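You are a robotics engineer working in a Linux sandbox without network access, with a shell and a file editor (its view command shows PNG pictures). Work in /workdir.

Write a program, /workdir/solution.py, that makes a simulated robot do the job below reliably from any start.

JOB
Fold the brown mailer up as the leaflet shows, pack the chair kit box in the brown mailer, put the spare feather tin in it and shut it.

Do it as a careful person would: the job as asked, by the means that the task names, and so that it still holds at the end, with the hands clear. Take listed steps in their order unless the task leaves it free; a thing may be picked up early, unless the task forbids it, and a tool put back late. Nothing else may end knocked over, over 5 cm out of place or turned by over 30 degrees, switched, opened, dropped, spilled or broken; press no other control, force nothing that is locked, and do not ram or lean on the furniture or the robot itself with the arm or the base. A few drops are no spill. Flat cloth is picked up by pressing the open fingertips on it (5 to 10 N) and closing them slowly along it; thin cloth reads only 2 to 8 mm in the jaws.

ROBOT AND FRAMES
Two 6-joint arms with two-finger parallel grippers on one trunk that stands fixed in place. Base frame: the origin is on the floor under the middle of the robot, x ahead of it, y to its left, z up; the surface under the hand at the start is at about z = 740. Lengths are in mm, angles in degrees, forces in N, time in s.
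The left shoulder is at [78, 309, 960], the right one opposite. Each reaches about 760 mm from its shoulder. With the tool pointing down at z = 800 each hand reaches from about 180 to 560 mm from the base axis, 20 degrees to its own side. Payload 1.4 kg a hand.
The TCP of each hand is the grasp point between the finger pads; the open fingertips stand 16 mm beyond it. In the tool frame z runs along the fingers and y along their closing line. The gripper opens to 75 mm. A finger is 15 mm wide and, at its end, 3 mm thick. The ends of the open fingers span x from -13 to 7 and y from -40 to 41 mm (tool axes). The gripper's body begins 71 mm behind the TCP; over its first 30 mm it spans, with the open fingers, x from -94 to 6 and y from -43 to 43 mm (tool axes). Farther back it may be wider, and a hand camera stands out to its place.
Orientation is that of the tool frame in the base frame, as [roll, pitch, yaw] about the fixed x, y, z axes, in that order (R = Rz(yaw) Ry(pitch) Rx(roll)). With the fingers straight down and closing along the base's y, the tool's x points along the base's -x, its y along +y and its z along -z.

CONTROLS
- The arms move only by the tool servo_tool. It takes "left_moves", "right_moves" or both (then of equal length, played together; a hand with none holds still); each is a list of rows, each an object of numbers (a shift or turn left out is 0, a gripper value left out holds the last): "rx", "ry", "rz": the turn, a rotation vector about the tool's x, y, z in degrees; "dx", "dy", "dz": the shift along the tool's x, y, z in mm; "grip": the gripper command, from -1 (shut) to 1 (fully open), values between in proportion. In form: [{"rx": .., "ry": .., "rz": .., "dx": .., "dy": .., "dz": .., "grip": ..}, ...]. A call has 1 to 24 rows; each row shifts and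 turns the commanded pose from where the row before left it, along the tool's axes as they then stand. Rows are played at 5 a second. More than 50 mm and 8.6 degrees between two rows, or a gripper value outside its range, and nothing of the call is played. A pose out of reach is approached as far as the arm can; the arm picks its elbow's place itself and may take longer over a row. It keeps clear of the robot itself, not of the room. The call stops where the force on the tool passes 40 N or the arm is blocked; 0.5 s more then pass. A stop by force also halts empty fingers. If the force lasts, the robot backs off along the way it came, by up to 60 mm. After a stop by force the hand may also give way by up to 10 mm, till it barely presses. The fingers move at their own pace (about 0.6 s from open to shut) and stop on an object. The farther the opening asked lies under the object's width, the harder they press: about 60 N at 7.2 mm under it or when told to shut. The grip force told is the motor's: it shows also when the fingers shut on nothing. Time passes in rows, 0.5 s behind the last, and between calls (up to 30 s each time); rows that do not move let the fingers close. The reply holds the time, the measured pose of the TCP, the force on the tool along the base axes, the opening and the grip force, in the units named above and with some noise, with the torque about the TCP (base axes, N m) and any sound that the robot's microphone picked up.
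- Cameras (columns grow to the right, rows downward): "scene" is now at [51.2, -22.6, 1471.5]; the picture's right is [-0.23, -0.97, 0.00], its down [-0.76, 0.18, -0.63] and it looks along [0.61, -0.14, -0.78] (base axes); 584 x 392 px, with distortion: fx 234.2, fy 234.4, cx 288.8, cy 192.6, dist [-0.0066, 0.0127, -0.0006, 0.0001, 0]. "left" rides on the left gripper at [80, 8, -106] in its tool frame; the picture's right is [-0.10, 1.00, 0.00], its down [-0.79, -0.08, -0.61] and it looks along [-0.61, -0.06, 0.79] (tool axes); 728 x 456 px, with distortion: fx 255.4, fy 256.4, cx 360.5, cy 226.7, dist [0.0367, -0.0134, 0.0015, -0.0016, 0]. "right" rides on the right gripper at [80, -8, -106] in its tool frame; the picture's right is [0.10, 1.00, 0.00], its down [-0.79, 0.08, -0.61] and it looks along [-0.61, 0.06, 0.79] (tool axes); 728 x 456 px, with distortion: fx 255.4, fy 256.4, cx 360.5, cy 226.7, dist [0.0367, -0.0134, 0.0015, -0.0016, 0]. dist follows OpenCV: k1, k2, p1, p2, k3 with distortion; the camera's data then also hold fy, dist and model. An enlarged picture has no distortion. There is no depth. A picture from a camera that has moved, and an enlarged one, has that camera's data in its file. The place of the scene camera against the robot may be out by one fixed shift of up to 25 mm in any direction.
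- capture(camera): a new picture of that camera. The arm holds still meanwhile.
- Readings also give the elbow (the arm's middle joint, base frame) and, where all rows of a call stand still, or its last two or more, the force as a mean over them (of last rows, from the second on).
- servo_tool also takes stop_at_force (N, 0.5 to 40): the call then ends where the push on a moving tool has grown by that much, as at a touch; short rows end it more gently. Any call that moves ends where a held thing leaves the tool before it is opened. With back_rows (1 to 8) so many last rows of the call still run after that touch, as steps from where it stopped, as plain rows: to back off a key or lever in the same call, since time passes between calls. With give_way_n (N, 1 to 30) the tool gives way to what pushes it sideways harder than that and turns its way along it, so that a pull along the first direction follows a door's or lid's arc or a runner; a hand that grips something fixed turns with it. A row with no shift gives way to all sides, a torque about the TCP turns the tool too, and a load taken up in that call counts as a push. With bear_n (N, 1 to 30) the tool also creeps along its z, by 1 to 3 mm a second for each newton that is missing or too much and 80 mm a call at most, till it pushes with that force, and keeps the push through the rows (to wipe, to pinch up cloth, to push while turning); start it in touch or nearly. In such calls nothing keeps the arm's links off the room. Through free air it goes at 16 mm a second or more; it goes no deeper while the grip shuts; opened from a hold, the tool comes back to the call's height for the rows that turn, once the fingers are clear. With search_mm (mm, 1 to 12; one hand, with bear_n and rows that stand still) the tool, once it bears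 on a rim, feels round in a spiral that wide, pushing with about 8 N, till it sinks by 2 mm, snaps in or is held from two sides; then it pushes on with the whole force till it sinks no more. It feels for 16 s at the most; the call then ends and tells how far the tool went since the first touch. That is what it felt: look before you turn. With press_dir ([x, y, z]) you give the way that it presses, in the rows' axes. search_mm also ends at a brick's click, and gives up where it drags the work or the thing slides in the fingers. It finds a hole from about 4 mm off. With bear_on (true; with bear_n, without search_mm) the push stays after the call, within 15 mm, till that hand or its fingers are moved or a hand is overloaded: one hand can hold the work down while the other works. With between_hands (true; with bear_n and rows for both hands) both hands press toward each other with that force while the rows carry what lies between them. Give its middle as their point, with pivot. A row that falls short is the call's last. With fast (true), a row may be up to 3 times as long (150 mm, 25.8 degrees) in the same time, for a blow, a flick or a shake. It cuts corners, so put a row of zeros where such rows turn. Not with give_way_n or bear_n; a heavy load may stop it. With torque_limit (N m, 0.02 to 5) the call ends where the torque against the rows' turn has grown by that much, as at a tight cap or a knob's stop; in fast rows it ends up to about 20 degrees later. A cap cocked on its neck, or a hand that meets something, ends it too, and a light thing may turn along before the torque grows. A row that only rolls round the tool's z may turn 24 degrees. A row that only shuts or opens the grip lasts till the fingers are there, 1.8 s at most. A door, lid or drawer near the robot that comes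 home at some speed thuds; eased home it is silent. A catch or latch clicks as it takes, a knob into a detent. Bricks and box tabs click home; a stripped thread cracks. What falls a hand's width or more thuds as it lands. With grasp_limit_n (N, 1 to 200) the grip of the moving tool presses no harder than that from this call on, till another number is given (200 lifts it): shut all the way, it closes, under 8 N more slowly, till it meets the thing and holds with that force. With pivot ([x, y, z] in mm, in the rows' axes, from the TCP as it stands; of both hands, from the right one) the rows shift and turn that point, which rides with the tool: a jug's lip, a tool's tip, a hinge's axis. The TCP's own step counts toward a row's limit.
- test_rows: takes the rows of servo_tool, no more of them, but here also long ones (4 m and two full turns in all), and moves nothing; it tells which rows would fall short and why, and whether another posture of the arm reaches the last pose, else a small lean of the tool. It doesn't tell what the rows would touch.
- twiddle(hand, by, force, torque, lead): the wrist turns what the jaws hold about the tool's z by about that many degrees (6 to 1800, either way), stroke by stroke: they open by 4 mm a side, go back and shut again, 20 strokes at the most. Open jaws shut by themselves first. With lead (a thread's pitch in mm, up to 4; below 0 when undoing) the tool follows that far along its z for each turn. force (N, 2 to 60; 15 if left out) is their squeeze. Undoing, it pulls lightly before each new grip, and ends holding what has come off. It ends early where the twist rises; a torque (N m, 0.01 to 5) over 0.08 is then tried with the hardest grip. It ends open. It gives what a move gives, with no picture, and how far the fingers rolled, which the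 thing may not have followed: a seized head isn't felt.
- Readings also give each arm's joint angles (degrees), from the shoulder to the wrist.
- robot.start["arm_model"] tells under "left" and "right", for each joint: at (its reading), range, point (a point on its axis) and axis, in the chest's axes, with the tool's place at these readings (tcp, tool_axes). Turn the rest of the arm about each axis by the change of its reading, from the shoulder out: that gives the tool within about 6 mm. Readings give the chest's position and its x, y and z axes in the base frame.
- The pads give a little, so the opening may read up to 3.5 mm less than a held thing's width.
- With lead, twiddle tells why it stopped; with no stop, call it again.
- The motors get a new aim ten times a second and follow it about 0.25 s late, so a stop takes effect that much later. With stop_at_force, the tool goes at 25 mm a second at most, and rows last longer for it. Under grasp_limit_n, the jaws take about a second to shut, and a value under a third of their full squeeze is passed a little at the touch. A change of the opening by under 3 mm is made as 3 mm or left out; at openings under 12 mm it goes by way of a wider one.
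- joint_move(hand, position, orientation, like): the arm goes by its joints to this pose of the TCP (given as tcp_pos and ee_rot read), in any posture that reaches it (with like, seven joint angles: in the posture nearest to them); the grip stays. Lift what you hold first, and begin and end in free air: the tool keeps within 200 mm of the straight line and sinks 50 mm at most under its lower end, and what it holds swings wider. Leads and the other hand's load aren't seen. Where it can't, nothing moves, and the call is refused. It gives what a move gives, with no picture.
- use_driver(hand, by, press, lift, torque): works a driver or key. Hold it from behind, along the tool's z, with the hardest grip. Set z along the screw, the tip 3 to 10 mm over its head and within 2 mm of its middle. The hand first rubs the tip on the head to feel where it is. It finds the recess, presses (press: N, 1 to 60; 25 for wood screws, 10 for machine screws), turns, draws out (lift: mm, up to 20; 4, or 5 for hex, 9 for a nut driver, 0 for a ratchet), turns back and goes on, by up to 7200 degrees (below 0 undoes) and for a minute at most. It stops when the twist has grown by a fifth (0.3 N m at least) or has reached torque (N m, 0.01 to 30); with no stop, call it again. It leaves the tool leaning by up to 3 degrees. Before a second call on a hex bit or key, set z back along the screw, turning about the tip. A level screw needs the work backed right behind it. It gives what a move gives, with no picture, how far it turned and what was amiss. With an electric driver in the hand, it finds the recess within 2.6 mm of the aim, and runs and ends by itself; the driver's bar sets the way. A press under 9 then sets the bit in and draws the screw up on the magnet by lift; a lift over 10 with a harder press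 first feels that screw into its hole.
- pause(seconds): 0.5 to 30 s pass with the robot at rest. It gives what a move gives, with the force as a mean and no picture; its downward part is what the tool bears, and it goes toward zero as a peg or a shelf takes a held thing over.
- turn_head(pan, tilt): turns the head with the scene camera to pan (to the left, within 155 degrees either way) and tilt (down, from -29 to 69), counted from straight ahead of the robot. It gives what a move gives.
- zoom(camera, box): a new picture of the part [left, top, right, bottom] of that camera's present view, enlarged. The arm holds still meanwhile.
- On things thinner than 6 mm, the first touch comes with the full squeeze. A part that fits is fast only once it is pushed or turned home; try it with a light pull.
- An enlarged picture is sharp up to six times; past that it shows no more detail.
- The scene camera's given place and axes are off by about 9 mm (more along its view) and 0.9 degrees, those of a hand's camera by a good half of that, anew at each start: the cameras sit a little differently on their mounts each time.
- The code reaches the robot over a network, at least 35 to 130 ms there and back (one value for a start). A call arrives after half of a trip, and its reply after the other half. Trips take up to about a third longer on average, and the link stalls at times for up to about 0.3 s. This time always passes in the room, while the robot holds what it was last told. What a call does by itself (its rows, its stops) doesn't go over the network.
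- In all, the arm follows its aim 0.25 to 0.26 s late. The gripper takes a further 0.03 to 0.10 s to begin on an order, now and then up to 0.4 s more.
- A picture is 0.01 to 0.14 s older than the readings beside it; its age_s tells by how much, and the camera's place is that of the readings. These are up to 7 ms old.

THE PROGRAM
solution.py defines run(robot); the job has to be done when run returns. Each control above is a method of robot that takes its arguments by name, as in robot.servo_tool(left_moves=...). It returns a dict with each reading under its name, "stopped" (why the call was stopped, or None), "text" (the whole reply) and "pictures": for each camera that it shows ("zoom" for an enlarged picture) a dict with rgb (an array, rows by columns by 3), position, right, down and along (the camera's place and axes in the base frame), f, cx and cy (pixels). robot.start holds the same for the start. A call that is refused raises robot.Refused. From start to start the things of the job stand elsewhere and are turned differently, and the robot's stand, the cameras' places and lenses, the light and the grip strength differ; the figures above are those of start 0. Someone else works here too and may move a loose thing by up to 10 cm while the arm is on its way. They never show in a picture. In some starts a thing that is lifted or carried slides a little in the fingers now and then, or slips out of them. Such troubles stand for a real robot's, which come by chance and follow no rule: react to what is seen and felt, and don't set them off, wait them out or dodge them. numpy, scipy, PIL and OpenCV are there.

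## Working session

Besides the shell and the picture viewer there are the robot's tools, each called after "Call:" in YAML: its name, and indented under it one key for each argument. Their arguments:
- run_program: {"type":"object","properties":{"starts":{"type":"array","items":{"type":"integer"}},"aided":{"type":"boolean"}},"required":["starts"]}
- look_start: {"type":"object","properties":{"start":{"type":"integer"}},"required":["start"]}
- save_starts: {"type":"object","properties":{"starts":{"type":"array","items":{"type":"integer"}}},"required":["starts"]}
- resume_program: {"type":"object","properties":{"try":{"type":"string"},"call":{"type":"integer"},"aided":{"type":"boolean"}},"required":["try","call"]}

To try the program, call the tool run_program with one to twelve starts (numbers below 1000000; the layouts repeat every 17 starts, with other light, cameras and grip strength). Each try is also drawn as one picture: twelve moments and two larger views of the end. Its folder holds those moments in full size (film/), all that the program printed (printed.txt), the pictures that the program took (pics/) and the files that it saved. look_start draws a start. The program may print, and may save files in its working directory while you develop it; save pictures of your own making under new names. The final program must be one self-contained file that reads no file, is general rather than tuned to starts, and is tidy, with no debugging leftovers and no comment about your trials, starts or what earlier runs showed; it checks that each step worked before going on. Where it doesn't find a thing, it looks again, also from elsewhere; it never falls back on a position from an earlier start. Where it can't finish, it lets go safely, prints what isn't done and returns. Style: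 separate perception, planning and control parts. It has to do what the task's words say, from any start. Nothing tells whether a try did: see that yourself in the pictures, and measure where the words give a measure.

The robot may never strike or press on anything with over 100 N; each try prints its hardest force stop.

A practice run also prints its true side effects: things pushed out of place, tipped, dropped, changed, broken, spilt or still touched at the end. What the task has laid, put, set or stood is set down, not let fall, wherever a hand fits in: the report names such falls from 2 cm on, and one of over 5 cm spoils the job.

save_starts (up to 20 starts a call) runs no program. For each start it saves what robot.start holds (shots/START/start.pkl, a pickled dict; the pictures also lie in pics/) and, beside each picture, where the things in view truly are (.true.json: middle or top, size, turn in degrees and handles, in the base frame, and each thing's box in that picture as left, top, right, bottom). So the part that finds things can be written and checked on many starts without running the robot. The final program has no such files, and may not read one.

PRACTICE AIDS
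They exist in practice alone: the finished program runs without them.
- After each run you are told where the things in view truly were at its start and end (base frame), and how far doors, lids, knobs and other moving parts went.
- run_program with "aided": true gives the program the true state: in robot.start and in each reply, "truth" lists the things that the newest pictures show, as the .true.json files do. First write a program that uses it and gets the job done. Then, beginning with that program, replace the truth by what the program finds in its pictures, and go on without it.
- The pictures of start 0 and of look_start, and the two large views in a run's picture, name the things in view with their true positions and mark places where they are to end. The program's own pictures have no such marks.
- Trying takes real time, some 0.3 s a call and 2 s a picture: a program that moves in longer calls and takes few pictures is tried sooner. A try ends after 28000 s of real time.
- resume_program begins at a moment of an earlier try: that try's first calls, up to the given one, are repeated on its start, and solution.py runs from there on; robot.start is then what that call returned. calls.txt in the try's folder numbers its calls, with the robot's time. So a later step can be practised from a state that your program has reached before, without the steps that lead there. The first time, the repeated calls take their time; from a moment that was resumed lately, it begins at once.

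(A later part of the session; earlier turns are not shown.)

```bash
cd /workdir/work; cat cal.py
```

```text
def grav(h,q):
    p,R,P,A=fk(h,q,True)
    ms=[(1.47,(P[1]+P[2])/2,1),(.98,(P[2]+P[3])/2,2),(.47,(P[3]+P[4])/2,3),(.4,P[4],4),(.7,p+R@[-40,0,-85],5)]
    return np.array([sum(m*9.81*np.cross(c-P[j],-Z)@A[j]/1000 for m,c,k in ms if k>=j) for j in range(6)])
CAL={'left':np.array([[-0.44,0.08,0.13,0.88,0.24,1.28],[0,0.06,0.05,0.44,0.53,0.04],[0,0.03,0.05,0.03,0.05,0.38],[1.35,2.44,-5.2,-0.35,-0.46,-0.54],[4.65,-2.18,3.49,0.12,-1.31,-0.72]]),
'right':np.array([[-1.24,-0.24,0,3.34,-0.76,0.29],[0,0.05,0.08,0.32,0.04,-0.01],[0,-0.09,0,0.07,0.12,-0.07],[0.46,-1.21,2.81,-0.07,-0.07,0.14],[13.21,2.22,-1.46,-0.3,-0.68,1.16]])}
def true_of(h,T):
    x=CAL[h];q=ik(h,*T)
    if q is None: raise RuntimeError('reach %s %s'%(h,T[0]))
    g=grav(h,q);p,R=fk(h,q+x[0]+x[1]*g+x[2]*np.tanh(g/.05))
    Rb=Rot.from_rotvec(np.radians(x[4,3:])).as_matrix();c=np.array([333,-86,743.])
    return Rb@(p-c)+c+x[4,:3],Rb@R
def cmd_of(h,T):
    C=T
    for i in range(3):
        A=true_of(h,C);C=(C[0]+T[0]-A[0],T[1]@A[1].T@C[1])
    return C
KJ=np.array([85,70,75,18,19,20.])
TIP=np.array([.5,0,16])
class Bot2(Bot):
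    def __init__(s,robot,M):
        super().__init__(robot); s.M=M; s.pt={h:TIP for h in SIDE}
    def restore(s,name):
        import glob
        tr=pickle.load(open(glob.glob('/workdir/runs/%s*/trace.pkl'%name)[0],'rb'))
        s.cmd=dict([c for c,r in tr if r['time_s']<=s.robot.start.get('time_s',s.r['time_s'])+.01][-1])
    def tip(s,h,cmd=False):
        p,R=true_of(h,s.cmd[h] if cmd else pose(s.r,h)); return s.M[1].T@(p+R@s.pt[h]-s.M[0]),s.M[1].T@R
    def tocmd(s,h,T):
        R=s.M[1]@T[1]; return cmd_of(h,(s.M[0]+s.M[1]@T[0]-R@s.pt[h],R))
    def path(s,h,pts,step=30,turn=7):
        a=s.tip(h,True);out=[]
        for b in pts:
            b=(np.array(b[0],float),b[1]) if len(b)==2 else (np.array(b,float),a[1])
            out+=interp(a,b,step,turn);a=b
        out=[s.tocmd(h,T) for T in out]
        m=min(margin(h,*T) for T in out)
        if m<0: print('LIMIT',h,m)
        return out
    def loaded(s,h,T,F):
        C=s.tocmd(h,T);q=ik(h,*C);p,R,P,A=fk(h,q,True);t=p+R@s.pt[h];F=s.M[1]@F
        tau=np.array([A[j]@np.cross(t-P[j],F)/1000 for j in range(6)])
        return fk(h,q+np.degrees(tau/KJ))
    def fpath(s,h,pts,R,step=3):
        out=[];a=s.cmd[h]
        for p,F in pts:
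            b=s.loaded(h,(np.array(p,float),R),np.array(F,float));out+=interp(a,b,step,4);a=b
        return out
    def fmv(s,h,pts,R,step=3,grip=None,**kw): return s.play({h:s.fpath(h,pts,R,step)},{h:grip},**kw)
    def mv(s,h,pts,step=30,grip=None,turn=7,**kw):
        return s.play({h:s.path(h,pts,step,turn)},{h:grip},**kw)
    def mv2(s,L,R,step=30,grip={},**kw):
        return s.play({'left':s.path('left',L,step),'right':s.path('right',R,step)},grip,**kw)
    def jm(s,h,p,R,grip=None): return s.gojoint(h,*s.tocmd(h,(np.array(p,float),R)),grip=grip)
    def rep(s,h,tag=''):
        print(tag,h[0],'tip',s.tip(h)[0],'cmd',s.tip(h,True)[0],'F',s.M[1].T@s.r[h+'_force'],'w',s.r[h+'_width'],[l for l in s.r['text'].split('\n') if 'sound' in l or 'hear' in l])
    def look(s,tag='',w=66,c=(20,0,30)):
        if not hasattr(s,'sc'): s.sc=s.shot('scene')
        c=project(s.sc,s.M[0]+s.M[1]@c)[0]
        s.shot('scene',[c[0]-1.5*w,c[1]-w,c[0]+1.5*w,c[1]+w],tag); s.ang(tag)
    def ang(s,tag=''):
        if s.truth:
            o=[]
            for t in s.truth:
                n=t['name'].replace('brown mailer','').split()
                if 'now' in t:
                    if abs(t['now'])>.4:o.append(''.join(w[0] for w in n)+('g' if n[-1]=='wing' else '')+'=%.0f'%t['now'])
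                elif not n: o.append('M%s %s t%s'%(t['centre'],t['yaw'],t['tilt']))
            print(tag,' '.join(o))
def tool(az,tilt,roll=0):
    """fingers point down, leaning by tilt so that they point towards azimuth az; roll 0: camera under/behind"""
    return rot(Z,az)@rot(Y,-tilt)@DOWN@rot(Z,roll)
M5=(np.array([333,-86,740.]),rot(Z,-14.2))
def truthM(B,tag='M',cam='left'):
    B.shot(cam);t=[t for t in B.truth if t['name']=='brown mailer'][0]
    B.M=(np.array(t['centre'][:2]+[740.]),rot(Z,t['yaw']+90));B.ang(tag)
def edge_catch(B,h,p,d,R,N=6,gap=5,grip=-1):
    p=np.array(p,float);d=unit(d)
    B.mv(h,[(p-gap*d+12*Z,R)],grip=grip);B.mv(h,[p-gap*d-4*Z],step=4)
    zt=B.tip(h)[0][2];o=[]
    def st():
        t=B.tip(h)[0];o.append('%.1f/%.1f'%((t-p)@d,t[2]-zt));return t
    st()
    B.mv(h,[p+(zt-2.5)*Z,p+14*d+(zt-2)*Z],step=4);t=st();t[2]=zt
    B.fmv(h,[(t,N*d-3*Z)],R,step=4);t=st()
    print('zt %.1f'%zt,*o);return t
def sync(B,h):
    B.cmd[h]=pose(B.r,h)
def wait(B,h,n=2,grip=None,**kw): return B.play({h:[B.cmd[h]]*n},{h:grip},**kw)
def fposes(B,h,pts,step=8,turn=5):
    out=[];a=B.cmd[h]
    for p,R,F in pts:
        b=B.loaded(h,(np.array(p,float),R),np.array(F,float));out+=interp(a,b,step,turn);a=b
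    return out
def stiff(B,h,p,R):
    C=B.tocmd(h,(np.array(p,float),R));q=ik(h,*C);p,R,P,A=fk(h,q,True);t=p+R@B.pt[h]
    J=B.M[1].T@np.array([np.cross(A[j],t-P[j]) for j in range(6)]).T
    return np.linalg.inv(J@np.diag(1/KJ/1000)@J.T)
def depth(B,h,p,R,W): return min(32,W/stiff(B,h,p,R)[2,2])
def pinch_roll(B,h,E,d,R0,angles,w,W=20,F=10,clear=4,opening=75,dip=1.5,look=True,under=12):
    E=np.array(E,float);d=unit(d);ax=np.cross(Z,d);sg=np.sign(R0[:,1]@d)
    B.pt[h]=np.array([.5,sg*(opening/2+1),16])
    A=E+d*(opening+1-clear)+3*Z;R=rot(ax,-dip)@R0
    B.jm(h,A+30*Z,R,grip=opening/37.5-1);B.mv(h,[A+8*Z])
    B.mv(h,[A-depth(B,h,A,R,W)*Z],step=6)
    wait(B,h,5,(w-under)/37.5-1,grasp_limit_n=F);w=B.r[h+'_width']
    B.pt[h]=np.array([.5,sg*(w/2+1),16]);A=A-d*(opening-w)/2;B.rep(h,'shut')
    for a in angles:
        R=rot(ax,a)@R0
        B.mv(h,[(A-depth(B,h,A,R,W)*Z,R)],step=8,turn=4)
        if look: B.shot(h);B.ang('%d w%.1f g%.1f %s R%.1f'%(a,B.r[h+'_width'],B.r[h+'_gripper_force'],B.tip(h)[0],rvec(B.tip(h)[1]@R0.T)@ax))
        if B.r['stopped']: break
    wait(B,h,2,1);B.mv(h,[A+10*Z,(A+90*Z,R0)]);B.shot(h);B.ang('rel')
    return A
def hold(B,h,p,R,W=18,grip=-1):
    B.pt[h]=TIP;p=np.array(p,float)
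    B.jm(h,p+50*Z,R,grip=grip);B.mv(h,[p+8*Z]);B.mv(h,[p-depth(B,h,p,R,W)*Z],step=7,grasp_limit_n=200)
def unhold(B,h,up=60):
    t,R=B.tip(h);B.mv(h,[t+5*Z],step=10);B.mv(h,[t+up*Z])
def sweep(B,h,c,out,R,angles,r=65,lap=14,F=5,tag=''):
    """c: point on hinge, out: direction of the flat flap; the tip carries the flap round"""
    c=np.array(c,float);out=unit(out);pts=[]
    for a in angles:
        e=out*np.cos(np.radians(a))+Z*np.sin(np.radians(a));n=-out*np.sin(np.radians(a))+Z*np.cos(np.radians(a))
        p=c+r*e-lap*Z-1.5*n if a<=95 else c+(r-lap)*e-2*n
        f=n if a>72 else unit(-out+.33*Z)
        pts.append((p,R,F*f))
    B.play({h:fposes(B,h,pts,10)})
def crack(B,h,E,d,R0,passes,L=65,W=26,F=10,clear=4,dip=1.5,ff=0,turn=3):
    E=np.array(E,float);d=unit(d);ax=np.cross(Z,d);sg=np.sign(R0[:,1]@d);opening=min(75,L+clear+1);g=opening/37.5-1
    def pivot(w): B.pt[h]=np.array([.5,sg*(w/2+1),16]);return E+d*(w+1-(clear if w==opening else 0))+3*Z
    def press(A,R):
        K=stiff(B,h,A,R);o=-depth(B,h,A,R,W)*Z
        if ff:
            f=K@o;f-=d*(f@d-np.clip(f@d,-ff,ff));o=np.linalg.solve(K,f);o*=min(1,36/np.linalg.norm(o))
        return (A+o,R)
    A=pivot(opening);R=rot(ax,-dip)@R0
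    B.jm(h,A+30*Z,R,grip=g);B.mv(h,[A+8*Z])
    for a in passes:
        A=pivot(opening);B.mv(h,[press(A,R)],step=7)
        wait(B,h,4,(L-4.5)/37.5-1,grasp_limit_n=28);w0=B.r[h+'_width']
        wait(B,h,2,-1,grasp_limit_n=F);w=B.r[h+'_width'];A=pivot(w)
        B.mv(h,[press(A,rot(ax,b)@R0) for b in np.linspace(0,a,int(a/8)+1)[1:]],step=8,turn=turn)
        B.shot(h);B.ang('%d w%.1f>%.1f>%.1f g%.1f'%(a,w0,w,B.r[h+'_width'],B.r[h+'_gripper_force']))
        wait(B,h,2,g);B.mv(h,[(pivot(opening)+5*Z,R)],step=12)
    B.mv(h,[(A+70*Z,R0)],grasp_limit_n=200);B.shot(h);B.ang('rel')
def bear(B,h,p,R,W=20,F=(0,0,0),grip=-1,n=15):
    B.pt[h]=TIP;p=np.array(p,float)
    B.jm(h,p+50*Z,R,grip=grip);B.mv(h,[p+8*Z]);B.mv(h,[p-6*Z],step=7,grasp_limit_n=200)
    d=unit(np.linalg.solve(stiff(B,h,p,R),np.array(F,float)-W*Z))
    wait(B,h,n,bear_n=W,bear_on=True,press_dir=(R.T@d).tolist());print('d',d*10)
def hold(B,h,p,R,W=18,F=(0,0,0),grip=-1):
    B.pt[h]=TIP;p=np.array(p,float)
    B.jm(h,p+50*Z,R,grip=grip);B.mv(h,[p+8*Z])
    o=np.linalg.solve(stiff(B,h,p,R),np.array(F,float)-W*Z)*[.85,.85,1];o*=min(1,80/np.linalg.norm(o))
    B.mv(h,[p-4*Z,p+o],step=9,grasp_limit_n=200);B.held=p
def unhold(B,h,up=60):
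    t=B.tip(h)[0];B.mv(h,[t-3*Z,t+5*Z],step=12);B.mv(h,[t+up*Z])
def sind(a): return np.sin(np.radians(a))
def cosd(a): return np.cos(np.radians(a))
def gval(w): return float(np.clip(w/37.5-1,-1,1))
def playg(B,h,path,grips,**kw):
    pre=interp(B.cmd[h],path[0])[:-1];path=pre+list(path);grips=[grips[0]]*len(pre)+list(grips)
    for i in range(0,len(path),24):
        R=rows(B.cmd[h],path[i:i+24]);B.cmd[h]=path[i:i+24][-1]
        for r,g in zip(R,grips[i:]): r['grip']=g
        B.r=B.robot.servo_tool(**{h+'_moves':R},**kw);B.trace.append((dict(B.cmd),{k:v for k,v in B.r.items() if k not in('pictures','truth')}))
        for l in B.r['text'].split('\n'):
            if l.split(':')[0] not in STD and 'allow a turn' not in l and not l.startswith('truth'): print('  >>',l[:200])
        if B.r['stopped'] or 'out of reach' in B.r['text']: B.save();raise SystemExit('STOP')
def fold_over(B,h,C,d,R0,a,w0,keys,L=65,W=20,F=10,look=True,under=12):
    """C on crease, d inward; keys: (lean, wall angle)"""
    C=np.array(C,float);d=unit(d);ax=np.cross(Z,d);sg=np.sign(R0[:,1]@d);A=C+a*d+3*Z
    def width(lam,phi):
        return a*cosd(lam)+L*cosd(phi-lam)+1.5 if phi-lam<=90 else a*sind(phi)/sind(phi-lam)
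    def at(lam,w,f,up=0):
        B.pt[h]=np.array([.5,sg*(w/2+1),16]);return B.loaded(h,(A+up*Z,rot(ax,lam)@R0),-f*Z)
    B.play({h:interp(B.cmd[h],at(0,w0,0,80))},{h:gval(w0)})
    B.play({h:interp(B.cmd[h],at(0,w0,0,6))+[at(0,w0,0,0),at(0,w0,0,-5),at(0,w0,1,-6)]+interp(at(0,w0,1,-6),at(0,w0,W),8)});B.rep(h,'press')
    lam,w=0,w0
    for group in keys:
        path=[];gr=[]
        for l2,phi in group:
            w2=width(l2,phi);n=max(2,int(np.ceil(max(abs(l2-lam)/4.5,abs(w2-w)/4))))
            for k in range(1,n+1):
                wk=w+(w2-w)*k/n;path.append(at(lam+(l2-lam)*k/n,wk,W));gr.append(gval(wk-under))
            lam,w=l2,w2
        playg(B,h,path,gr,grasp_limit_n=F)
        if look: B.shot(h);B.ang('%s w%.1f/%.1f g%.1f %s'%(group[-1],w,B.r[h+'_width'],B.r[h+'_gripper_force'],B.tip(h)[0]))
    n=5;path=[at(lam,w+(75-w)*k/n,W*(1-k/n*.7)) for k in range(1,n+1)];gr=[gval(w+(75-w)*k/n) for k in range(1,n+1)]
    path+=[at(lam,75,0,3),at(lam,75,0,25),at(lam,75,0,55)];path+=interp(path[-1],at(0,75,0,80))
    playg(B,h,path,gr+[1]*40);B.shot(h);B.ang('rel')
    return [t['now'] for t in B.truth if t['name']=='brown mailer front wall'][0]
def updM(B):
    t=[t for t in B.truth if t['name']=='brown mailer'][0]
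    B.M=(np.array(t['centre'][:2]+[740.]),rot(Z,t['yaw']+90))

def ang(B,n): return [t['now'] for t in B.truth if t['name']=='brown mailer '+n][0]
def lidpt(a,r,v,off=6):
    return np.array([51.5,v,1.5])+r*np.array([cosd(a),0,sind(a)])-off*np.array([-sind(a),0,cosd(a)])
def lidn(a): return np.array([-sind(a),0,cosd(a)])
def rod(a,r,v,s,az,tl,F,off=0):
    R=tool(az,tl,90);n=lidn(a);t=(2.5+s*.25)*abs(R[:,1]@n)+6*abs(R[:,0]@n)
    return lidpt(a,r,v,1.5+t+off)+s*R[:,2],R,F*n
ROD=[(14,190,-87,45,64,68,1),(30,190,-87,45,66,74,1.4),(50,190,-87,45,68,76,1.4),(65,190,-87,45,68,74,1.4),(80,188,-87,45,70,70,1.4),(95,185,-87,45,72,64,1.4),(108,180,-85,35,80,56,1.5),(120,165,-65,5,88,50,1.7),(132,135,-58,0,88,46,2),(144,110,-55,0,88,42,2.5),(156,90,-55,0,88,38,3)]
def earpt(end,side,wall,th,r,s,off=5):
    """end: -1 front, 1 back; side: 1 left"""
    e=np.array([end*cosd(wall),0,sind(wall)]);n=np.array([-end*sind(wall),0,cosd(wall)]);o=side*Y
    d=o*cosd(th)+n*sind(th);m=n*cosd(th)-o*sind(th)
    return np.array([51.5*end,100*side,1.5])+s*e+r*d-off*m,m
BEAR=[(-22,36,28,88,55),(10,36,28,88,55),(35,36,26,85,55),(60,36,24,78,55),(85,36,22,68,52),(110,36,20,58,50),(135,36,20,52,48),(158,36,20,48,46)]
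FEAR=[(-30,36,28,75,50),(0,36,28,75,50),(30,36,26,75,50),(60,36,24,80,50),(85,36,22,85,50),(110,36,20,92,48),(135,36,20,98,46),(160,36,20,102,44)]
def earpath(end,side,wall,T,F=2):
    o=[]
    for th,r,s,az,tl in T:
        p,m=earpt(end,side,wall,th,r,s);o.append((p,tool(-side*az,tl,-side*90),F*m*(th>0)))
    return o
FEAR=[(-22,28,70,41,180),(10,28,66,42,178),(40,26,68,41,178),(70,24,74,40,180),(100,22,82,39,185),(125,20,85,38,185),(152,20,87,37,185)]
BEAR=[(-22,28,92,52,100),(10,28,92,52,100),(40,26,90,52,100),(70,24,84,52,100),(100,22,73,56,95),(125,20,62,60,88),(152,20,57,62,85)]
def earpath(n,A,T,F=2):
    o=[];end=1 if n[1]=='b' else -1;side=1 if n[0]=='l' else -1
    for th,s,az,tl,ro in T:
        R=tool(-side*az,tl,-side*ro);p,m=pushpt(dict(A,**{n:th}),n,(end*(51.5+s),side*136),R);o.append((p,R,F*m*(th>0)))
    return o
def siderot(s,lam,tl): return rot(X,-s*lam)@tool(0,tl)
def raise_side(B,h,s,u=-5,tl=20):
    B.pt[h]=TIP;R=siderot(s,58,tl);ui=-26
    travel(B,h,[ui,s*256,22],R);B.mv(h,[[ui,s*252,7.0]],step=8);B.rep(h,'down')
    B.mv(h,[[ui,s*224,7.5]],step=8);B.rep(h,'in');B.look('in')
    pts=[]
    for phi,r,lam,uu in((10,120,60,ui),(25,118,64,ui),(45,110,70,-15),(60,95,70,u),(75,75,70,u),(88,64,70,u)):
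        n=np.array([0,-s*sind(phi),cosd(phi)]);pts.append((np.array([uu,s*(103.3+r*cosd(phi)),1.5+r*sind(phi)])-4*n,siderot(s,lam,tl),n*135/r))
    for g in(pts[:3],pts[3:]):B.play({h:fposes(B,h,g,12)});B.rep(h);B.look('raise')
def roll_side(B,h,s,groups,u=-5,tl=20,F=15):
    n='l' if s>0 else 'r';last=getattr(B,'lastw',0)
    for keys in groups:
        path=[];gr=[];a=B.cmd[h]
        for beta,lam,ao,ai,ow,under in keys:
            Fr=frames({n+'ow':ow,n+'wt':min(beta,90),n+'iw':max(0,beta-90)})
            po=on(Fr,n+'ow',(u,s*(168.4-ao),0));pi=on(Fr,n+'iw',(u,s*(175.2+ai),0));d=pi-po
            R=siderot(s,lam,tl);w=abs(d@R[:,1]);tip=po+R[:,1]*(d@R[:,1])/2
            b=B.tocmd(h,(tip,R));k=max(2,len(interp(a,b,8,5)),int(abs(w-under-last)/5));path+=interp(a,b,n=k);gr+=[gval(last+(w-under-last)*(i+1)/k) for i in range(k)];a=b;last=w-under
        playg(B,h,path,gr,grasp_limit_n=F);B.rep(h,'w%.0f'%w);B.look(str(beta));B.lastw=last
def sidekey(s,ow,beta,a,lam,w,F,u,tl=17):
    n='l' if s>0 else 'r';wt=min(90,max(0,(beta-15)*.62));Fr=frames({n+'ow':ow,n+'wt':wt,n+'iw':beta-wt});R=siderot(s,lam,tl)
    m=Fr[n+'iw'][1][:,2];pi=on(Fr,n+'iw',(u,s*(175.2+a),0));inw=-s*R[:,1]
    if w is None: k=Fr[n+'ow'][1][:,2];w=(pi-on(Fr,n+'ow',(u,s*120,0)))@k/(inw@k)
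    return pi-inw*w/2-m*2.5*max(0,inw@m),R,w,F*m
SIDEK=[[(2,18,49,58,0,1.5,-22,12),(15,27,49,62,0,1.5,-16,10),(35,33,49,64,0,1.5,-10,10),(58,38,49,60,0,1.5,-5,12)],
 [(76,42,49,48,30,2,-5,15),(85,55,49,38,66,2,-5,17)],[(86,75,49,33,70,2,-5),(86,95,48,28,None,2,-5)],[(86,120,46,20,None,1,-5),(87,145,44,12,None,0,-5)],[(88,165,43,5,None,0,-5),(90,180,42,0,None,0,-5)]]
def roll_side(B,h,s,groups,F=15):
    last=0;B.pt[h]=TIP
    for keys in groups:
        path=[];gr=[];a=B.cmd[h]
        for k in keys:
            tip,R,w,f=sidekey(s,*k);w-=0 if k[4] is not None else (k[1]-95)/85*14-2
            b=B.loaded(h,(tip,R),f);n=max(2,len(interp(a,b,9,5)),int(abs(w-last)/4));path+=interp(a,b,n=n);gr+=[gval(last+(w-last)*(i+1)/n) for i in range(n)];a=b;last=w
        playg(B,h,path,gr,grasp_limit_n=F);B.rep(h,'w%.0f'%w);B.look(str(k[:2]));B.save()
def clamp_front(B,h,v,R,u0=-59,z=32):
    B.pt[h]=TIP;travel(B,h,[u0,v,85],R,50);B.mv(h,[[u0,v,z],[-54,v,z]],step=14);wait(B,h,5,-1,grasp_limit_n=40);B.rep(h,'clamp')
def sidekey(s,ow,beta,a,lam,w,F,u,tl=17):
    n='l' if s>0 else 'r';wt=min(90,max(beta/2,beta-8));Fr=frames({n+'ow':ow,n+'wt':wt,n+'iw':beta-wt});R=siderot(s,lam,tl)
    m=Fr[n+'iw'][1][:,2];pi=on(Fr,n+'iw',(u,s*(175.2+a),0));inw=-s*R[:,1]
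    if w is None: k=Fr[n+'ow'][1][:,2];w=(pi-on(Fr,n+'ow',(u,s*120,0)))@k/(inw@k)
    return pi-inw*w/2-m*2.5*max(0,inw@m),R,w,F*m
SIDEK=[[(6,4,46,58,0,1.5,-8,12),(22,8,46,62,0,1.5,-8,10),(45,10,46,66,0,1.5,-8,10),(66,12,46,66,0,1.5,-5,12)],
 [(82,20,46,58,20,2,-5,15),(86,40,46,44,56,2,-5)],[(86,65,46,35,70,2,-5),(86,95,45,28,None,2,-5)],[(86,120,44,20,None,1,-5),(87,145,43,12,None,0,-5)],[(88,165,42,5,None,0,-5),(90,180,42,0,None,0,-5)]]
SIDEK=[[(6,4,46,58,0,1.5,-8,12),(22,8,46,62,0,1.5,-8,10),(45,10,42,66,0,1.5,-8,10),(66,10,32,66,0,1.5,-5,12)],
 [(88,12,22,64,10,3,-5,15),(90,40,20,54,30,4,-5)],[(90,70,19,44,44,4,-5),(90,100,19,34,46,4,-5)],[(89,122,26,22,None,2,-5),(89,145,36,10,None,0,-5)],[(89,165,42,0,None,0,-5),(90,180,44,-4,None,0,-5)]]
BEAR=[(-22,18,120,32,114),(10,18,112,36,108),(40,18,94,48,93),(70,18,87,56,90),(100,18,82,62,90),(125,18,67,64,92),(150,18,57,66,89)]
def earpath(n,A,T,F=(0,4.5,4,3,2.5,2,2)):
    o=[];end=1 if n[1]=='b' else -1;side=1 if n[0]=='l' else -1
    for (th,s,az,tl,ro),f in zip(T,F):
        R=tool(-side*az,tl,-side*ro);p,m=pushpt(dict(A,**{n:th}),n,(end*(51.5+s),side*135),R);o.append((p,R,f*m))
    return o
SIDEK=[[(6,4,46,58,0,1.5,-8,12),(22,8,46,62,0,1.5,-8,10),(45,10,42,66,0,1.5,-8,10),(66,10,32,66,0,1.5,-10,15),
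 (88,12,22,64,10,3,-12,22),(90,40,20,54,30,4,-14,28)],[(90,70,19,44,44,4,-15,30),(90,100,19,34,46,4,-15,30)],[(89,122,26,22,None,2,-15,31)],[(89,145,34,10,None,0,-14,32)],[(89,165,38,0,None,0,-12,33)],[(90,180,38,-4,None,0,-12,33)]]
LFEAR=[(-22,34,16,26,-80),(10,34,49,34,-59),(40,34,72,44,-51),(70,34,89,55,-47),(100,34,101,61,-45),(125,36,108,64,-45),(148,38,115,65,-41)]
def soft(B,h,path,grips,**kw):
    """play, going on after harmless stops"""
    i=0;pre=interp(B.cmd[h],path[0])[:-1];path=pre+list(path);grips=[grips[0]]*len(pre)+list(grips)
    while i<len(path):
        P=path[i:i+24];R=rows(B.cmd[h],P);B.cmd[h]=P[-1]
        for r,g in zip(R,grips[i:]):
            if g is not None: r['grip']=g
        B.r=B.robot.servo_tool(**{h+'_moves':R},**kw);st=B.r['stopped']
        for l in B.r['text'].split('\n'):
            if l.split(':')[0] not in STD and 'allow a turn' not in l and not l.startswith('truth'): print('  >>',l[:200])
        if st or 'out of reach' in B.r['text']:
            B.cmd={k:pose(B.r,k) if st or k==h else B.cmd[k] for k in SIDE}
        B.trace.append((dict(B.cmd),{k:v for k,v in B.r.items() if k not in('pictures','truth')}))
        if st and 'left the tool' in B.r['text']:
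            import re;i+=int(re.search(r'stopped in row (\d+)',B.r['text']).group(1))
            if i<len(path):
                pre=interp(B.cmd[h],path[i],9,5)[:-1];path[i:i]=pre;grips[i:i]=[grips[i]]*len(pre)
        elif st: B.save();raise SystemExit('STOP')
        else: i+=24
playg=soft
def fold_ear(B,h,n,T,hold=6):
    B.known=dict(getattr(B,'known',{}),**angs(B));A=dict(B.known);T=[(A.get(n,0)-22,)+T[0][1:]]+T[1:];P=earpath(n,A,T);B.pt[h]=TIP
    q,R,F=P[0]
    travel(B,h,q-30*R[:,2],R);B.mv(h,[q]);B.save()
    B.play({h:fposes(B,h,P[1:],10)});B.rep(h);B.robot.pause(seconds=hold);B.look('ear')
    P=earpath(n,A,T,[0]*9)
    B.play({h:fposes(B,h,P[-2:2:-1],15)});t,R=B.tip(h,True);B.mv(h,[t-70*R[:,2]]);B.look('back');B.save()
SIDEK=[[(6,4,46,58,0,1.5,-8,12),(22,8,46,62,0,1.5,-8,10),(45,10,42,66,0,1.5,-8,10),(66,10,32,66,0,1.5,-10,15),
 (88,12,22,64,10,3,-12,22),(90,40,20,54,30,4,-14,28)],[(90,70,19,44,44,4,-15,30),(90,100,19,34,46,4,-15,30)],[(89,122,26,22,None,2,-15,31),(89,145,34,10,None,0,-14,32)]]
def lock_side(B,h,s):
    R=siderot(s,2,36)
    path=B.path(h,[([-6,s*90,30],siderot(s,5,34)),([2,s*88,14],R)],4)
    soft(B,h,path,[gval(w) for w in np.linspace(26,37,len(path))],grasp_limit_n=60);B.rep(h);B.look('low')
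    W=np.linspace(34,9,9);soft(B,h,[B.tocmd(h,(np.array([2,s*(105-w/2),15.]),siderot(s,0,36))) for w in W],[gval(w) for w in W]);B.rep(h);B.look('in')
    c=np.array([0,s*104.8,66.6]);p=np.array([3,s*100,15.]);R=siderot(s,0,36);wait(B,h,2,-1,grasp_limit_n=22)
    lams=np.linspace(2,22,11);W=9.4+52*sind(lams)
    soft(B,h,[B.tocmd(h,(c+rot(X,s*l)@(p-[0,s*(w-9.4)/2,0]-c),rot(X,s*l)@R)) for l,w in zip(lams,W)],[gval(w-8) for w in W]);B.rep(h);B.look('rolled');B.save()
    B.mv(h,[(p+[-6,-s*2,15],R)],grip=gval(40),turn=4);B.look('open');B.save()
LBEAR=[(-22,24,110,53,104),(10,24,110,53,104),(40,24,98,55,102),(70,24,87,59,99),(100,24,81,62,96),(125,26,73,63,99),(148,28,64,63,103)]
```

```bash
cd /workdir/work; cat fast.py; cat e1.py
```

```text
from lib import *
from scipy.spatial import cKDTree, ConvexHull
from scipy import ndimage as ndi
import warnings;warnings.simplefilter('ignore')
def rect(u0,u1,v0,v1): return [(u0,v0),(u1,v0),(u1,v1),(u0,v1)]
def both(P): return P+[(u,-v) for u,v in P[::-1]]
POLY={'base':(rect(-51.5,51.5,-103.3,103.3),None,None,None),
 'fw':(rect(-116.4,-51.5,-100,100),'base',(-51.5,0,1.5),Y),'bw':(rect(51.5,116.5,-100,100),'base',(51.5,0,1.5),-Y),
 'l':(rect(116.5,216.3,-92.3,92.3),'bw',(116.5,0,1.5),-Y),
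 'tf':(both([(216.3,87.2),(251.8,87.2),(268.5,80.4),(275.3,63.9)]),'l',(216.3,0,1.5),-Y)}
for n,s in (('l',1),('r',-1)):
    m=lambda P:[(u,s*v) for u,v in P];ear=[(54.9,100),(114.5,100),(113,121.7),(98.3,146.8),(59.1,146.8),(54.9,141)]
    POLY[n+'fe']=(m([(-u,v) for u,v in ear]),'fw',(0,100*s,1.5),s*X);POLY[n+'be']=(m(ear),'bw',(0,100*s,1.5),s*X)
    POLY[n+'ow']=(m(rect(-52.8,52.8,103.3,168.4)),'base',(0,103.3*s,1.5),s*X)
    POLY[n+'wt']=(m(rect(-48.5,48.5,168.4,175.2)),n+'ow',(0,168.4*s,1.5),s*X)
    POLY[n+'iw']=(m([(-48.5,175.2),(48.5,175.2),(45.7,237.2),(10,237.2),(8.2,240.5),(-8.2,240.5),(-10,237.2),(-45.7,237.2)]),n+'wt',(0,175.2*s,1.5),s*X)
    POLY[n+'wg']=(m([(120.4,92.3),(120.4,100),(124.7,110.6),(130.4,119.5),(137.6,128.1),(147.8,137.4),(161.7,147.7),(190.1,147.7),(209.4,92.3)]),'l',(0,92.3*s,1.5),s*X)
NAMES=list(POLY)
def _sdf(P):
    im=np.ones((600,520),np.uint8);cv2.fillPoly(im,[np.round((np.array(P)+[180,300])*16).astype(np.int32)],0,shift=4);return ndi.distance_transform_edt(im).astype(np.float32)
SDF=np.array([_sdf(POLY[n][0]) for n in NAMES])
def frames(ang):
    F={}
    for n,(P,par,c,ax) in POLY.items():
        if par is None: F[n]=(np.zeros(3),np.eye(3));continue
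        t,R=F[par];Q=rot(ax,ang.get(n,0));c=np.array(c,float);F[n]=(t+R@(c-Q@c),R@Q)
    return F
def on(F,n,p): return F[n][0]+F[n][1]@np.array(p,float)
def stack(F): return np.array([F[n][0] for n in NAMES]),np.array([F[n][1] for n in NAMES])
def gaps(S,P):
    Q=(P[None]-S[0][:,None])@S[1]
    i=np.clip(Q[...,1]+300.5,0,599).astype(int);j=np.clip(Q[...,0]+180.5,0,519).astype(int)
    return np.hypot(SDF[np.arange(len(NAMES))[:,None],i,j],Q[...,2]-1.5)-1.5
def surf(V,step):
    V=np.array(V,float);out=[]
    for s in ConvexHull(V).simplices:
        a,b,c=V[s];n=int(max(np.linalg.norm(b-a),np.linalg.norm(c-a),np.linalg.norm(c-b))/step)+1
        i,j=np.mgrid[:n+1,:n+1];m=i+j<=n
        out.append(a+np.outer(i[m]/n,b-a)+np.outer(j[m]/n,c-a))
    P=np.vstack(out);return np.vstack([V,P[np.unique(np.round(P/step),axis=0,return_index=True)[1]]])
def box(x,y,z): return [(a,b,c) for a in x for b in y for c in z]
SEC=[(16,-5,2.5),(-11,-26,7),(-32,-46,15),(-43,-66,19),(-49,-93,22),(-65,-93,25)]
FING=np.vstack([surf([(x,y,z) for z,x0,t in (a,b) for x in (x0,6) for y in (0,t)],st) for a,b,st in zip(SEC,SEC[1:],(4,6,9,11,11))])
BODY=surf(box((-94,6),(-43,43),(-65,-101)),11)
CAM={h:np.vstack([surf(np.array(box((-21,21),(-21,21),(-24,0)))@np.array([[-.79,0,-.61],[0,1,0],[-.61,0,.79]])+[80,8*SIDE[h],-106],10),surf(box((-8,75),(-12,12),(-110,-122)),14)]) for h in SIDE}
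def shape(h,q,w):
    """points (base frame), radii, labels"""
    p,R,P,A=fk(h,q,True);a5=A[4]*SIDE[h]
    L=np.vstack([FING+[0,w/2,0],FING*[1,-1,1]-[0,w/2,0],BODY,CAM[h]])
    S=np.vstack([np.linspace(P[4]+35*a5,P[4]+80*a5,4),np.linspace(P[3]-18*A[3],P[3]+18*A[3],3),np.linspace(P[4]-10*R[:,2],P[4]+60*R[:,2],4),np.linspace(P[2],P[3],10)])
    return np.vstack([L@R.T+p,S]),np.r_[np.zeros(len(L)),[35]*4,[39]*3,[36]*4,[38]*10]
LAB={h:np.array(['f+']*len(FING)+['f-']*len(FING)+['body']*len(BODY)+['cam']*len(CAM[h])+['j5']*4+['j4']*3+['j6']*4+['fore']*10) for h in SIDE}
def bodygap(W,r):
    k=slice(0,-10);W,r=W[k],r[k];return (np.where(W[:,2]-r<920,W[:,0]-165,W[:,0]-110)-r*.6)[np.abs(W[:,1])<520].min(initial=99)
def place(h,M,tip,R,w=0,pt=TIP):
    Rb=M[1]@R;q=ik(h,M[0]+M[1]@np.array(tip,float)-Rb@pt,Rb)
    if q is None or np.isnan(q).any(): return None
    W,r=shape(h,q,w);return q,W,(W-M[0])@M[1],r
def other(h,M,tip,R,w=0,pt=TIP):
    q,W,P,r=place(h,M,tip,R,w,pt);return cKDTree(P[r==0]),P[r>0],r[r>0]
def othergap(O,P,r): return min((O[0].query(P[::2],distance_upper_bound=90)[0]-r[::2]).min(),(np.linalg.norm(P[::2,None]-O[1],axis=2)-r[::2,None]-O[2]).min())
def show(h,M,tip,R,ang,w=0,pt=TIP,O=None,lim=6):
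    s=place(h,M,tip,R,w,pt)
    if s is None: return 'unreachable'
    q,W,P,r=s;o=['r%.0f b%.0f'%(min((q-LIM[:,0]).min(),(LIM[:,1]-q).min()),bodygap(W,r))];G=gaps(stack(frames(ang)),P)-r
    for n,g in zip(NAMES+['table'],list(G)+[P[:,2]-r]):
        for l in ('f+','f-','body','cam','j5','j4','j6','fore'):
            k=np.where(LAB[h]==l)[0];i=k[g[k].argmin()]
            if g[i]<lim:o.append('%s/%s %.0f'%(n,l,g[i])+('@%.0f'%(-(P[i]-tip)@R[:,2]) if l[1] in '+-' else ''))
    if O is not None:o.append('other %.0f'%othergap(O,P,r))
    return ' '.join(o)
def score(h,M,tip,R,S,touch,w=0,pt=TIP,O=None,cap=12):
    s=place(h,M,tip,R,w,pt)
    if s is None: return -60
    q,W,P,r=s;m=min((q-LIM[:,0]).min(),(LIM[:,1]-q).min(),(q[2]-LIM[2,0]) and 150-q[2]+8)
    if m<0: return -30+m/5
    b=bodygap(W,r)
    if b<-10: return -20+b/5
    G=np.vstack([gaps(S,P)-r,P[:,2]-r]);far=np.linalg.norm(P-tip,axis=1)
    t=[m*1.5,b]
    for n,g in zip(NAMES+['table'],G):
        if n in touch: k=far>12;t.append((g[k]/np.minimum(far[k],60)*60).min())
        else: t.append(g.min())
    if O is not None:t.append(othergap(O,P,r)-10)
    t=np.minimum(t,cap);return t.min()+.05*(t-cap).sum()
def unturn(R):
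    z=R[:,2];tl=np.degrees(np.arccos(-z[2]));az=np.degrees(np.arctan2(z[1],z[0]));Q=tool(az,tl).T@R
    return int(round(az)),int(round(tl)),int(round(np.degrees(np.arctan2(Q[1,0],Q[0,0]))))
def optimise(fs,n=500,pen=.04,seed=0,maxtilt=85):
    rng=np.random.default_rng(seed);C=[]
    while len(C)<n*6 and len(C)<20000:
        C.append(tool(rng.uniform(-180,180),np.degrees(np.arccos(rng.uniform(cosd(maxtilt),1))),rng.uniform(-180,180)))
    C=np.array(C)
    for it in range(3):
        Sc=np.array([[f(R) for R in C] for f in fs]);keep=np.unique(np.argsort(-Sc,1)[:,:250]);C,Sc=C[keep],Sc[:,keep]
        D=np.degrees(np.arccos(np.clip((np.einsum('aij,bij->ab',C,C)-1)/2,-1,1)));D=pen*D+(D/25)**2*.5
        V=Sc[0];bk=[]
        for s in Sc[1:]: T=V[:,None]-D;bk.append(T.argmax(0));V=T.max(0)+s
        i=[V.argmax()]
        for b in bk[::-1]:i.append(b[i[-1]])
        best=C[i[::-1]];sc=Sc[np.arange(len(fs)),i[::-1]]
        C=np.array(list(best)+[Rot.from_rotvec(np.radians(rng.normal(size=3)*(10,4,0)[it])).as_matrix()@best[rng.integers(len(best))] for k in range(n)])
    return best,sc
def angs(B):
    o={}
    for t in B.truth:
        n=''.join(w[0] for w in t['name'].replace('brown mailer','').split())
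        if 'now' in t:o[{'llw':'lwg','rlw':'rwg'}.get(n,n)]=t['now']
    return o
def tq(h,q):
    x=CAL[h];g=grav(h,q);return q+x[0]+x[1]*g+x[2]*np.tanh(g/.05)
def travel(B,h,p,R,w=0,need=14,ang=None):
    B.known=dict(getattr(B,'known',{}),**angs(B));S=stack(frames(ang or B.known));o='left' if h=='right' else 'right';t=B.tip(o)
    O=other(o,B.M,t[0],t[1],B.r[o+'_width'],B.pt[o])
    qa=ik(h,*B.cmd[h]);C=B.tocmd(h,(np.array(p,float),R));qb=ik(h,*C);rng=np.random.default_rng(0);wm=max(w,B.r[h+'_width'])
    x=CAL[h][4];Rb=Rot.from_rotvec(np.radians(x[3:])).as_matrix();c=np.array([333,-86,743.])
    def f(q):
        b=bodygap(*shape(h,q,wm));W,r=shape(h,tq(h,q),wm);P=((W-c)@Rb.T+c+x[:3]-B.M[0])@B.M[1]
        return min((gaps(S,P)-r).min(),(P[:,2]-r).min(),othergap(O,P,r)-15,b+need-4)
    da,db=f(qa),f(qb)
    def ok(a,b):
        n=int(np.abs(a-b).max()/3)+2
        for k in rng.permutation(n-1)+1:
            q=a+(b-a)*k/n
            if f(q)<min(need,da-2+np.abs(q-qa).max()*.3,db-2+np.abs(q-qb).max()*.3):return False
        return True
    via=[]
    if not ok(qa,qb):
        A,Bq=[],[]
        for i in range(900):
            v=np.clip(qa+(qb-qa)*rng.random()+rng.normal(size=6)*(5+i/16),LIM[:,0]+3,LIM[:,1]-3)
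            if f(v)<need: continue
            a,b=ok(qa,v),ok(v,qb)
            if a and b: via=[v];break
            if a: A.append(v);via=next(([v,u] for u in Bq[-6:] if ok(v,u)),[])
            if b: Bq.append(v);via=next(([u,v] for u in A[-6:] if ok(u,v)),[])
            if via: break
        else: B.save();raise SystemExit('no path %.0f %.0f'%(da,db))
    for q in via+[qb]:B.gojoint(h,*fk(h,q),grip=gval(w))
def tipoff(R,m): return 2.5*abs(R[:,1]@m)+5.5*abs(R[:,0]@m)
def pushpt(ang,n,p,R,face=-1):
    """tip against the outer (face=-1) or inner (+1) face of panel n at blank point p"""
    F=frames(ang);m=-face*F[n][1][:,2];return on(F,n,(p[0],p[1],1.5))-m*(1.5+tipoff(R,m)),m
def run(robot):
    B=Bot2(robot,M5);B.restore('077');h='right';L='left';B.M=(np.array([372,-137,740.]),rot(Z,2));B.known=dict(bw=89,fw=90,lbe=-29,lfe=88);B.look('held')
    Rr=siderot(-1,0,34);p=np.array([-6,-100,32.])
    fold_ear(B,L,'lbe',LBEAR)
    Q=rot(X,4);c=np.array([0,-104,0]);B.mv(h,[(c+Q@(p-c)+8*Z,Q@Rr)],step=5,turn=1);B.look('tipped');B.save()
    R=siderot(1,58,12);travel(B,L,[-8,262,24],R);B.mv(L,[[-8,256,9],[-8,221,9]],step=9);B.rep(L,'in')
    B.play({h:fposes(B,h,[(p,Rr,0*Z),(p-2*Z,Rr,-6*Z)],4)});B.rep(h);B.look('down');updM(B);B.save()
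    roll_side(B,L,1,SIDEK,15);lock_side(B,L,1)
```

```bash
cd /workdir; ls runs | tail -8; ls runs/077_start5 runs/077_start5/pics | head -40; tail -5 runs/077_start5/calls.txt; cat work/vis.py; cat work/mont.py; nproc; free -g
```

```text
072_start5
073_start5
074_start5
075_start5
076_start5
077_start5
078_start5
079_start5
runs/077_start5:
calls.txt
film
film.png
log.pkl
pics
printed.txt
solution.py
trace.pkl

runs/077_start5/pics:
292_zoom.json
292_zoom.png
293_scene.json
293_scene.png
294_zoom.json
294_zoom.png
299_zoom.json
299_zoom.png
307_zoom.json
307_zoom.png
310_zoom.json
310_zoom.png
317_zoom.json
317_zoom.png
320_zoom.json
320_zoom.png
322_zoom.json
322_zoom.png
326_zoom.json
326_zoom.png
330_zoom.json
330_zoom.png
332_zoom.json
332_zoom.png
334_zoom.json
334_zoom.png
336_zoom.json
336_zoom.png
338_zoom.json
292 397.8 s servo_tool
293 401.2 s servo_tool
294 401.3 s zoom
295 403.2 s servo_tool
296 403.3 s zoom
from scipy import ndimage as ndi
from scipy.optimize import least_squares
HALF=[(-105.7,0),(-107.1,5.4),(-111,9.4),(-116.4,10.9),(-116.4,100),(-114.5,100),(-113,121.7),(-98.3,146.8),(-59.1,146.8),(-52.8,146.8),(-52.8,168.4),(-48.5,168.4),(-45.7,237.2),(-10,237.2),(-8.2,240.5),(8.2,240.5),(10,237.2),(45.7,237.2),(48.5,168.4),(52.8,168.4),(52.8,146.8),(59.1,146.8),(98.3,146.8),(113,121.7),(114.5,100),(120.4,100),(124.7,110.6),(130.4,119.5),(137.6,128.1),(147.8,137.4),(161.7,147.7),(190.1,147.7),(209.4,92.3),(216.3,92.3),(216.3,87.2),(251.8,87.2),(260.8,85.4),(268.5,80.4),(273.5,72.8),(275.3,63.9)]
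OUTLINE=np.array(HALF+[(u,-v) for u,v in HALF[:0:-1]])
def edge_samples(poly,step=5,least=9):
    P=[];N=[]
    sgn=np.sign(np.sum(poly[:,0]*np.roll(poly[:,1],-1)-poly[:,1]*np.roll(poly[:,0],-1)))
    for a,b in zip(poly,np.roll(poly,-1,0)):
        l=np.linalg.norm(b-a)
        if l<least: continue
        d=(b-a)/l
        for t in np.linspace(3,l-3,max(2,int(l/step))): P.append(a+d*t);N.append(sgn*np.array([d[1],-d[0]]))
    return np.c_[P,np.zeros(len(P))],np.c_[N,np.zeros(len(P))]
EP,EN=edge_samples(OUTLINE)
def sample(im,px): return cv2.remap(im,px[...,0].astype(np.float32),px[...,1].astype(np.float32),cv2.INTER_LINEAR,borderValue=np.nan)
def brownness(rgb,grey):
    im=rgb.astype(np.float32)/grey.astype(np.float32)
    return im[...,0]-im[...,2],im.mean(2)
def find_edges(F,Lum,px,n,reach):
    ts=np.arange(-reach-4,reach+4.01,.5)
    S=px[:,None]+n[:,None]*ts[None,:,None]
    f=sample(F,S);l=sample(Lum,S);c=f/(l+.05)
    k=6
    score=np.minimum(c[:,:-2*k],.5)-np.maximum(c[:,2*k:],0)
    ok=(c[:,:-2*k]>.25)&(np.abs(c[:,2*k:])<.18)&(l[:,2*k:]>.5*l[:,:-2*k])
    g=(f[:,k-2:-k-2]-f[:,k+2:f.shape[1]-k+2])/(l[:,:-2*k]+.05)
    g=np.nan_to_num(np.where(ok,g,0)); tt=ts[k:-k]
    i=np.argmax(g*(1-.5*np.abs(tt)/(reach+1)),1); j=np.arange(len(px))
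    good=g[j,i]>.08
    hi=f[j,i];lo=f[j,i+2*k]
    seg=np.stack([f[j,i+m] for m in range(2*k+1)],1)
    fr=np.clip((seg-lo[:,None])/(hi-lo+1e-6)[:,None],0,1)
    t=ts[i]+.5*(fr.sum(1)-.5)
    return good&np.isfinite(t),np.nan_to_num(t)
def apply(T,P): return P@T[1].T+T[0]
def fit_pose(pic,T,F,Lum,reaches=(40,25,15,8,4,3),P=EP,N=EN):
    for reach in reaches:
        W=apply(T,P);front=(W-pic['position'])@pic['along']>.35*np.linalg.norm(W-pic['position'],axis=1)
        px=project(pic,W);n=project(pic,apply(T,P+N))-px;tg=project(pic,apply(T,P+np.cross(N,Z)))-px
        m=np.c_[tg[:,1],-tg[:,0]];m/=np.linalg.norm(m,axis=1)[:,None];m*=np.sign((m*n).sum(1))[:,None]
        good,t=find_edges(F,Lum,px,m,reach);good&=front
        tgt=(px+m*t[:,None])[good];mg=m[good];c=pic['position']
        def moved(x):
            R=Rot.from_rotvec(np.radians(x[3:])).as_matrix(); return R@(T[0]-c)+c+x[:3],R@T[1]
        def res(x): return np.r_[((project(pic,apply(moved(x),P[good]))-tgt)*mg).sum(1),x*.01*reach]
        s=least_squares(res,np.zeros(6),loss='cauchy',f_scale=max(.5,reach/6));T=moved(s.x)
    e=s.fun[:-6]
    return T,good.sum(),np.median(np.abs(e)),tgt
def table_grey(rgb):
    im=rgb.reshape(-1,3).astype(float);l=im.mean(1);c=(im[:,0]-im[:,2])/(l+1)
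    m=(l>80)&(l<190)&(c<.15)
    return np.median(im[m],0)
import sys, numpy as np
from PIL import Image, ImageDraw
def mont(files,out,cols=3,scale=1.0,labels=None):
    ims=[Image.open(f).convert('RGB') if isinstance(f,str) else Image.fromarray(f) for f in files]
    ims=[i.resize((int(i.width*scale),int(i.height*scale)),Image.LANCZOS) for i in ims]
    w=max(i.width for i in ims);h=max(i.height for i in ims)
    rows=(len(ims)+cols-1)//cols
    M=Image.new('RGB',(w*cols,h*rows))
    for k,i in enumerate(ims):
        M.paste(i,((k%cols)*w,(k//cols)*h))
        l=labels[k] if labels else (files[k][-30:] if isinstance(files[k],str) else str(k))
        ImageDraw.Draw(M).text(((k%cols)*w+3,(k//cols)*h+3),l,fill=(255,255,0))
    M.save(out)
if __name__=='__main__':
    mont(sys.argv[4:],sys.argv[1],int(sys.argv[2]),float(sys.argv[3]))
2
               total        used        free      shared  buff/cache   available
Mem:               3           0           3           0           0           3
Swap:              0           0           0
```

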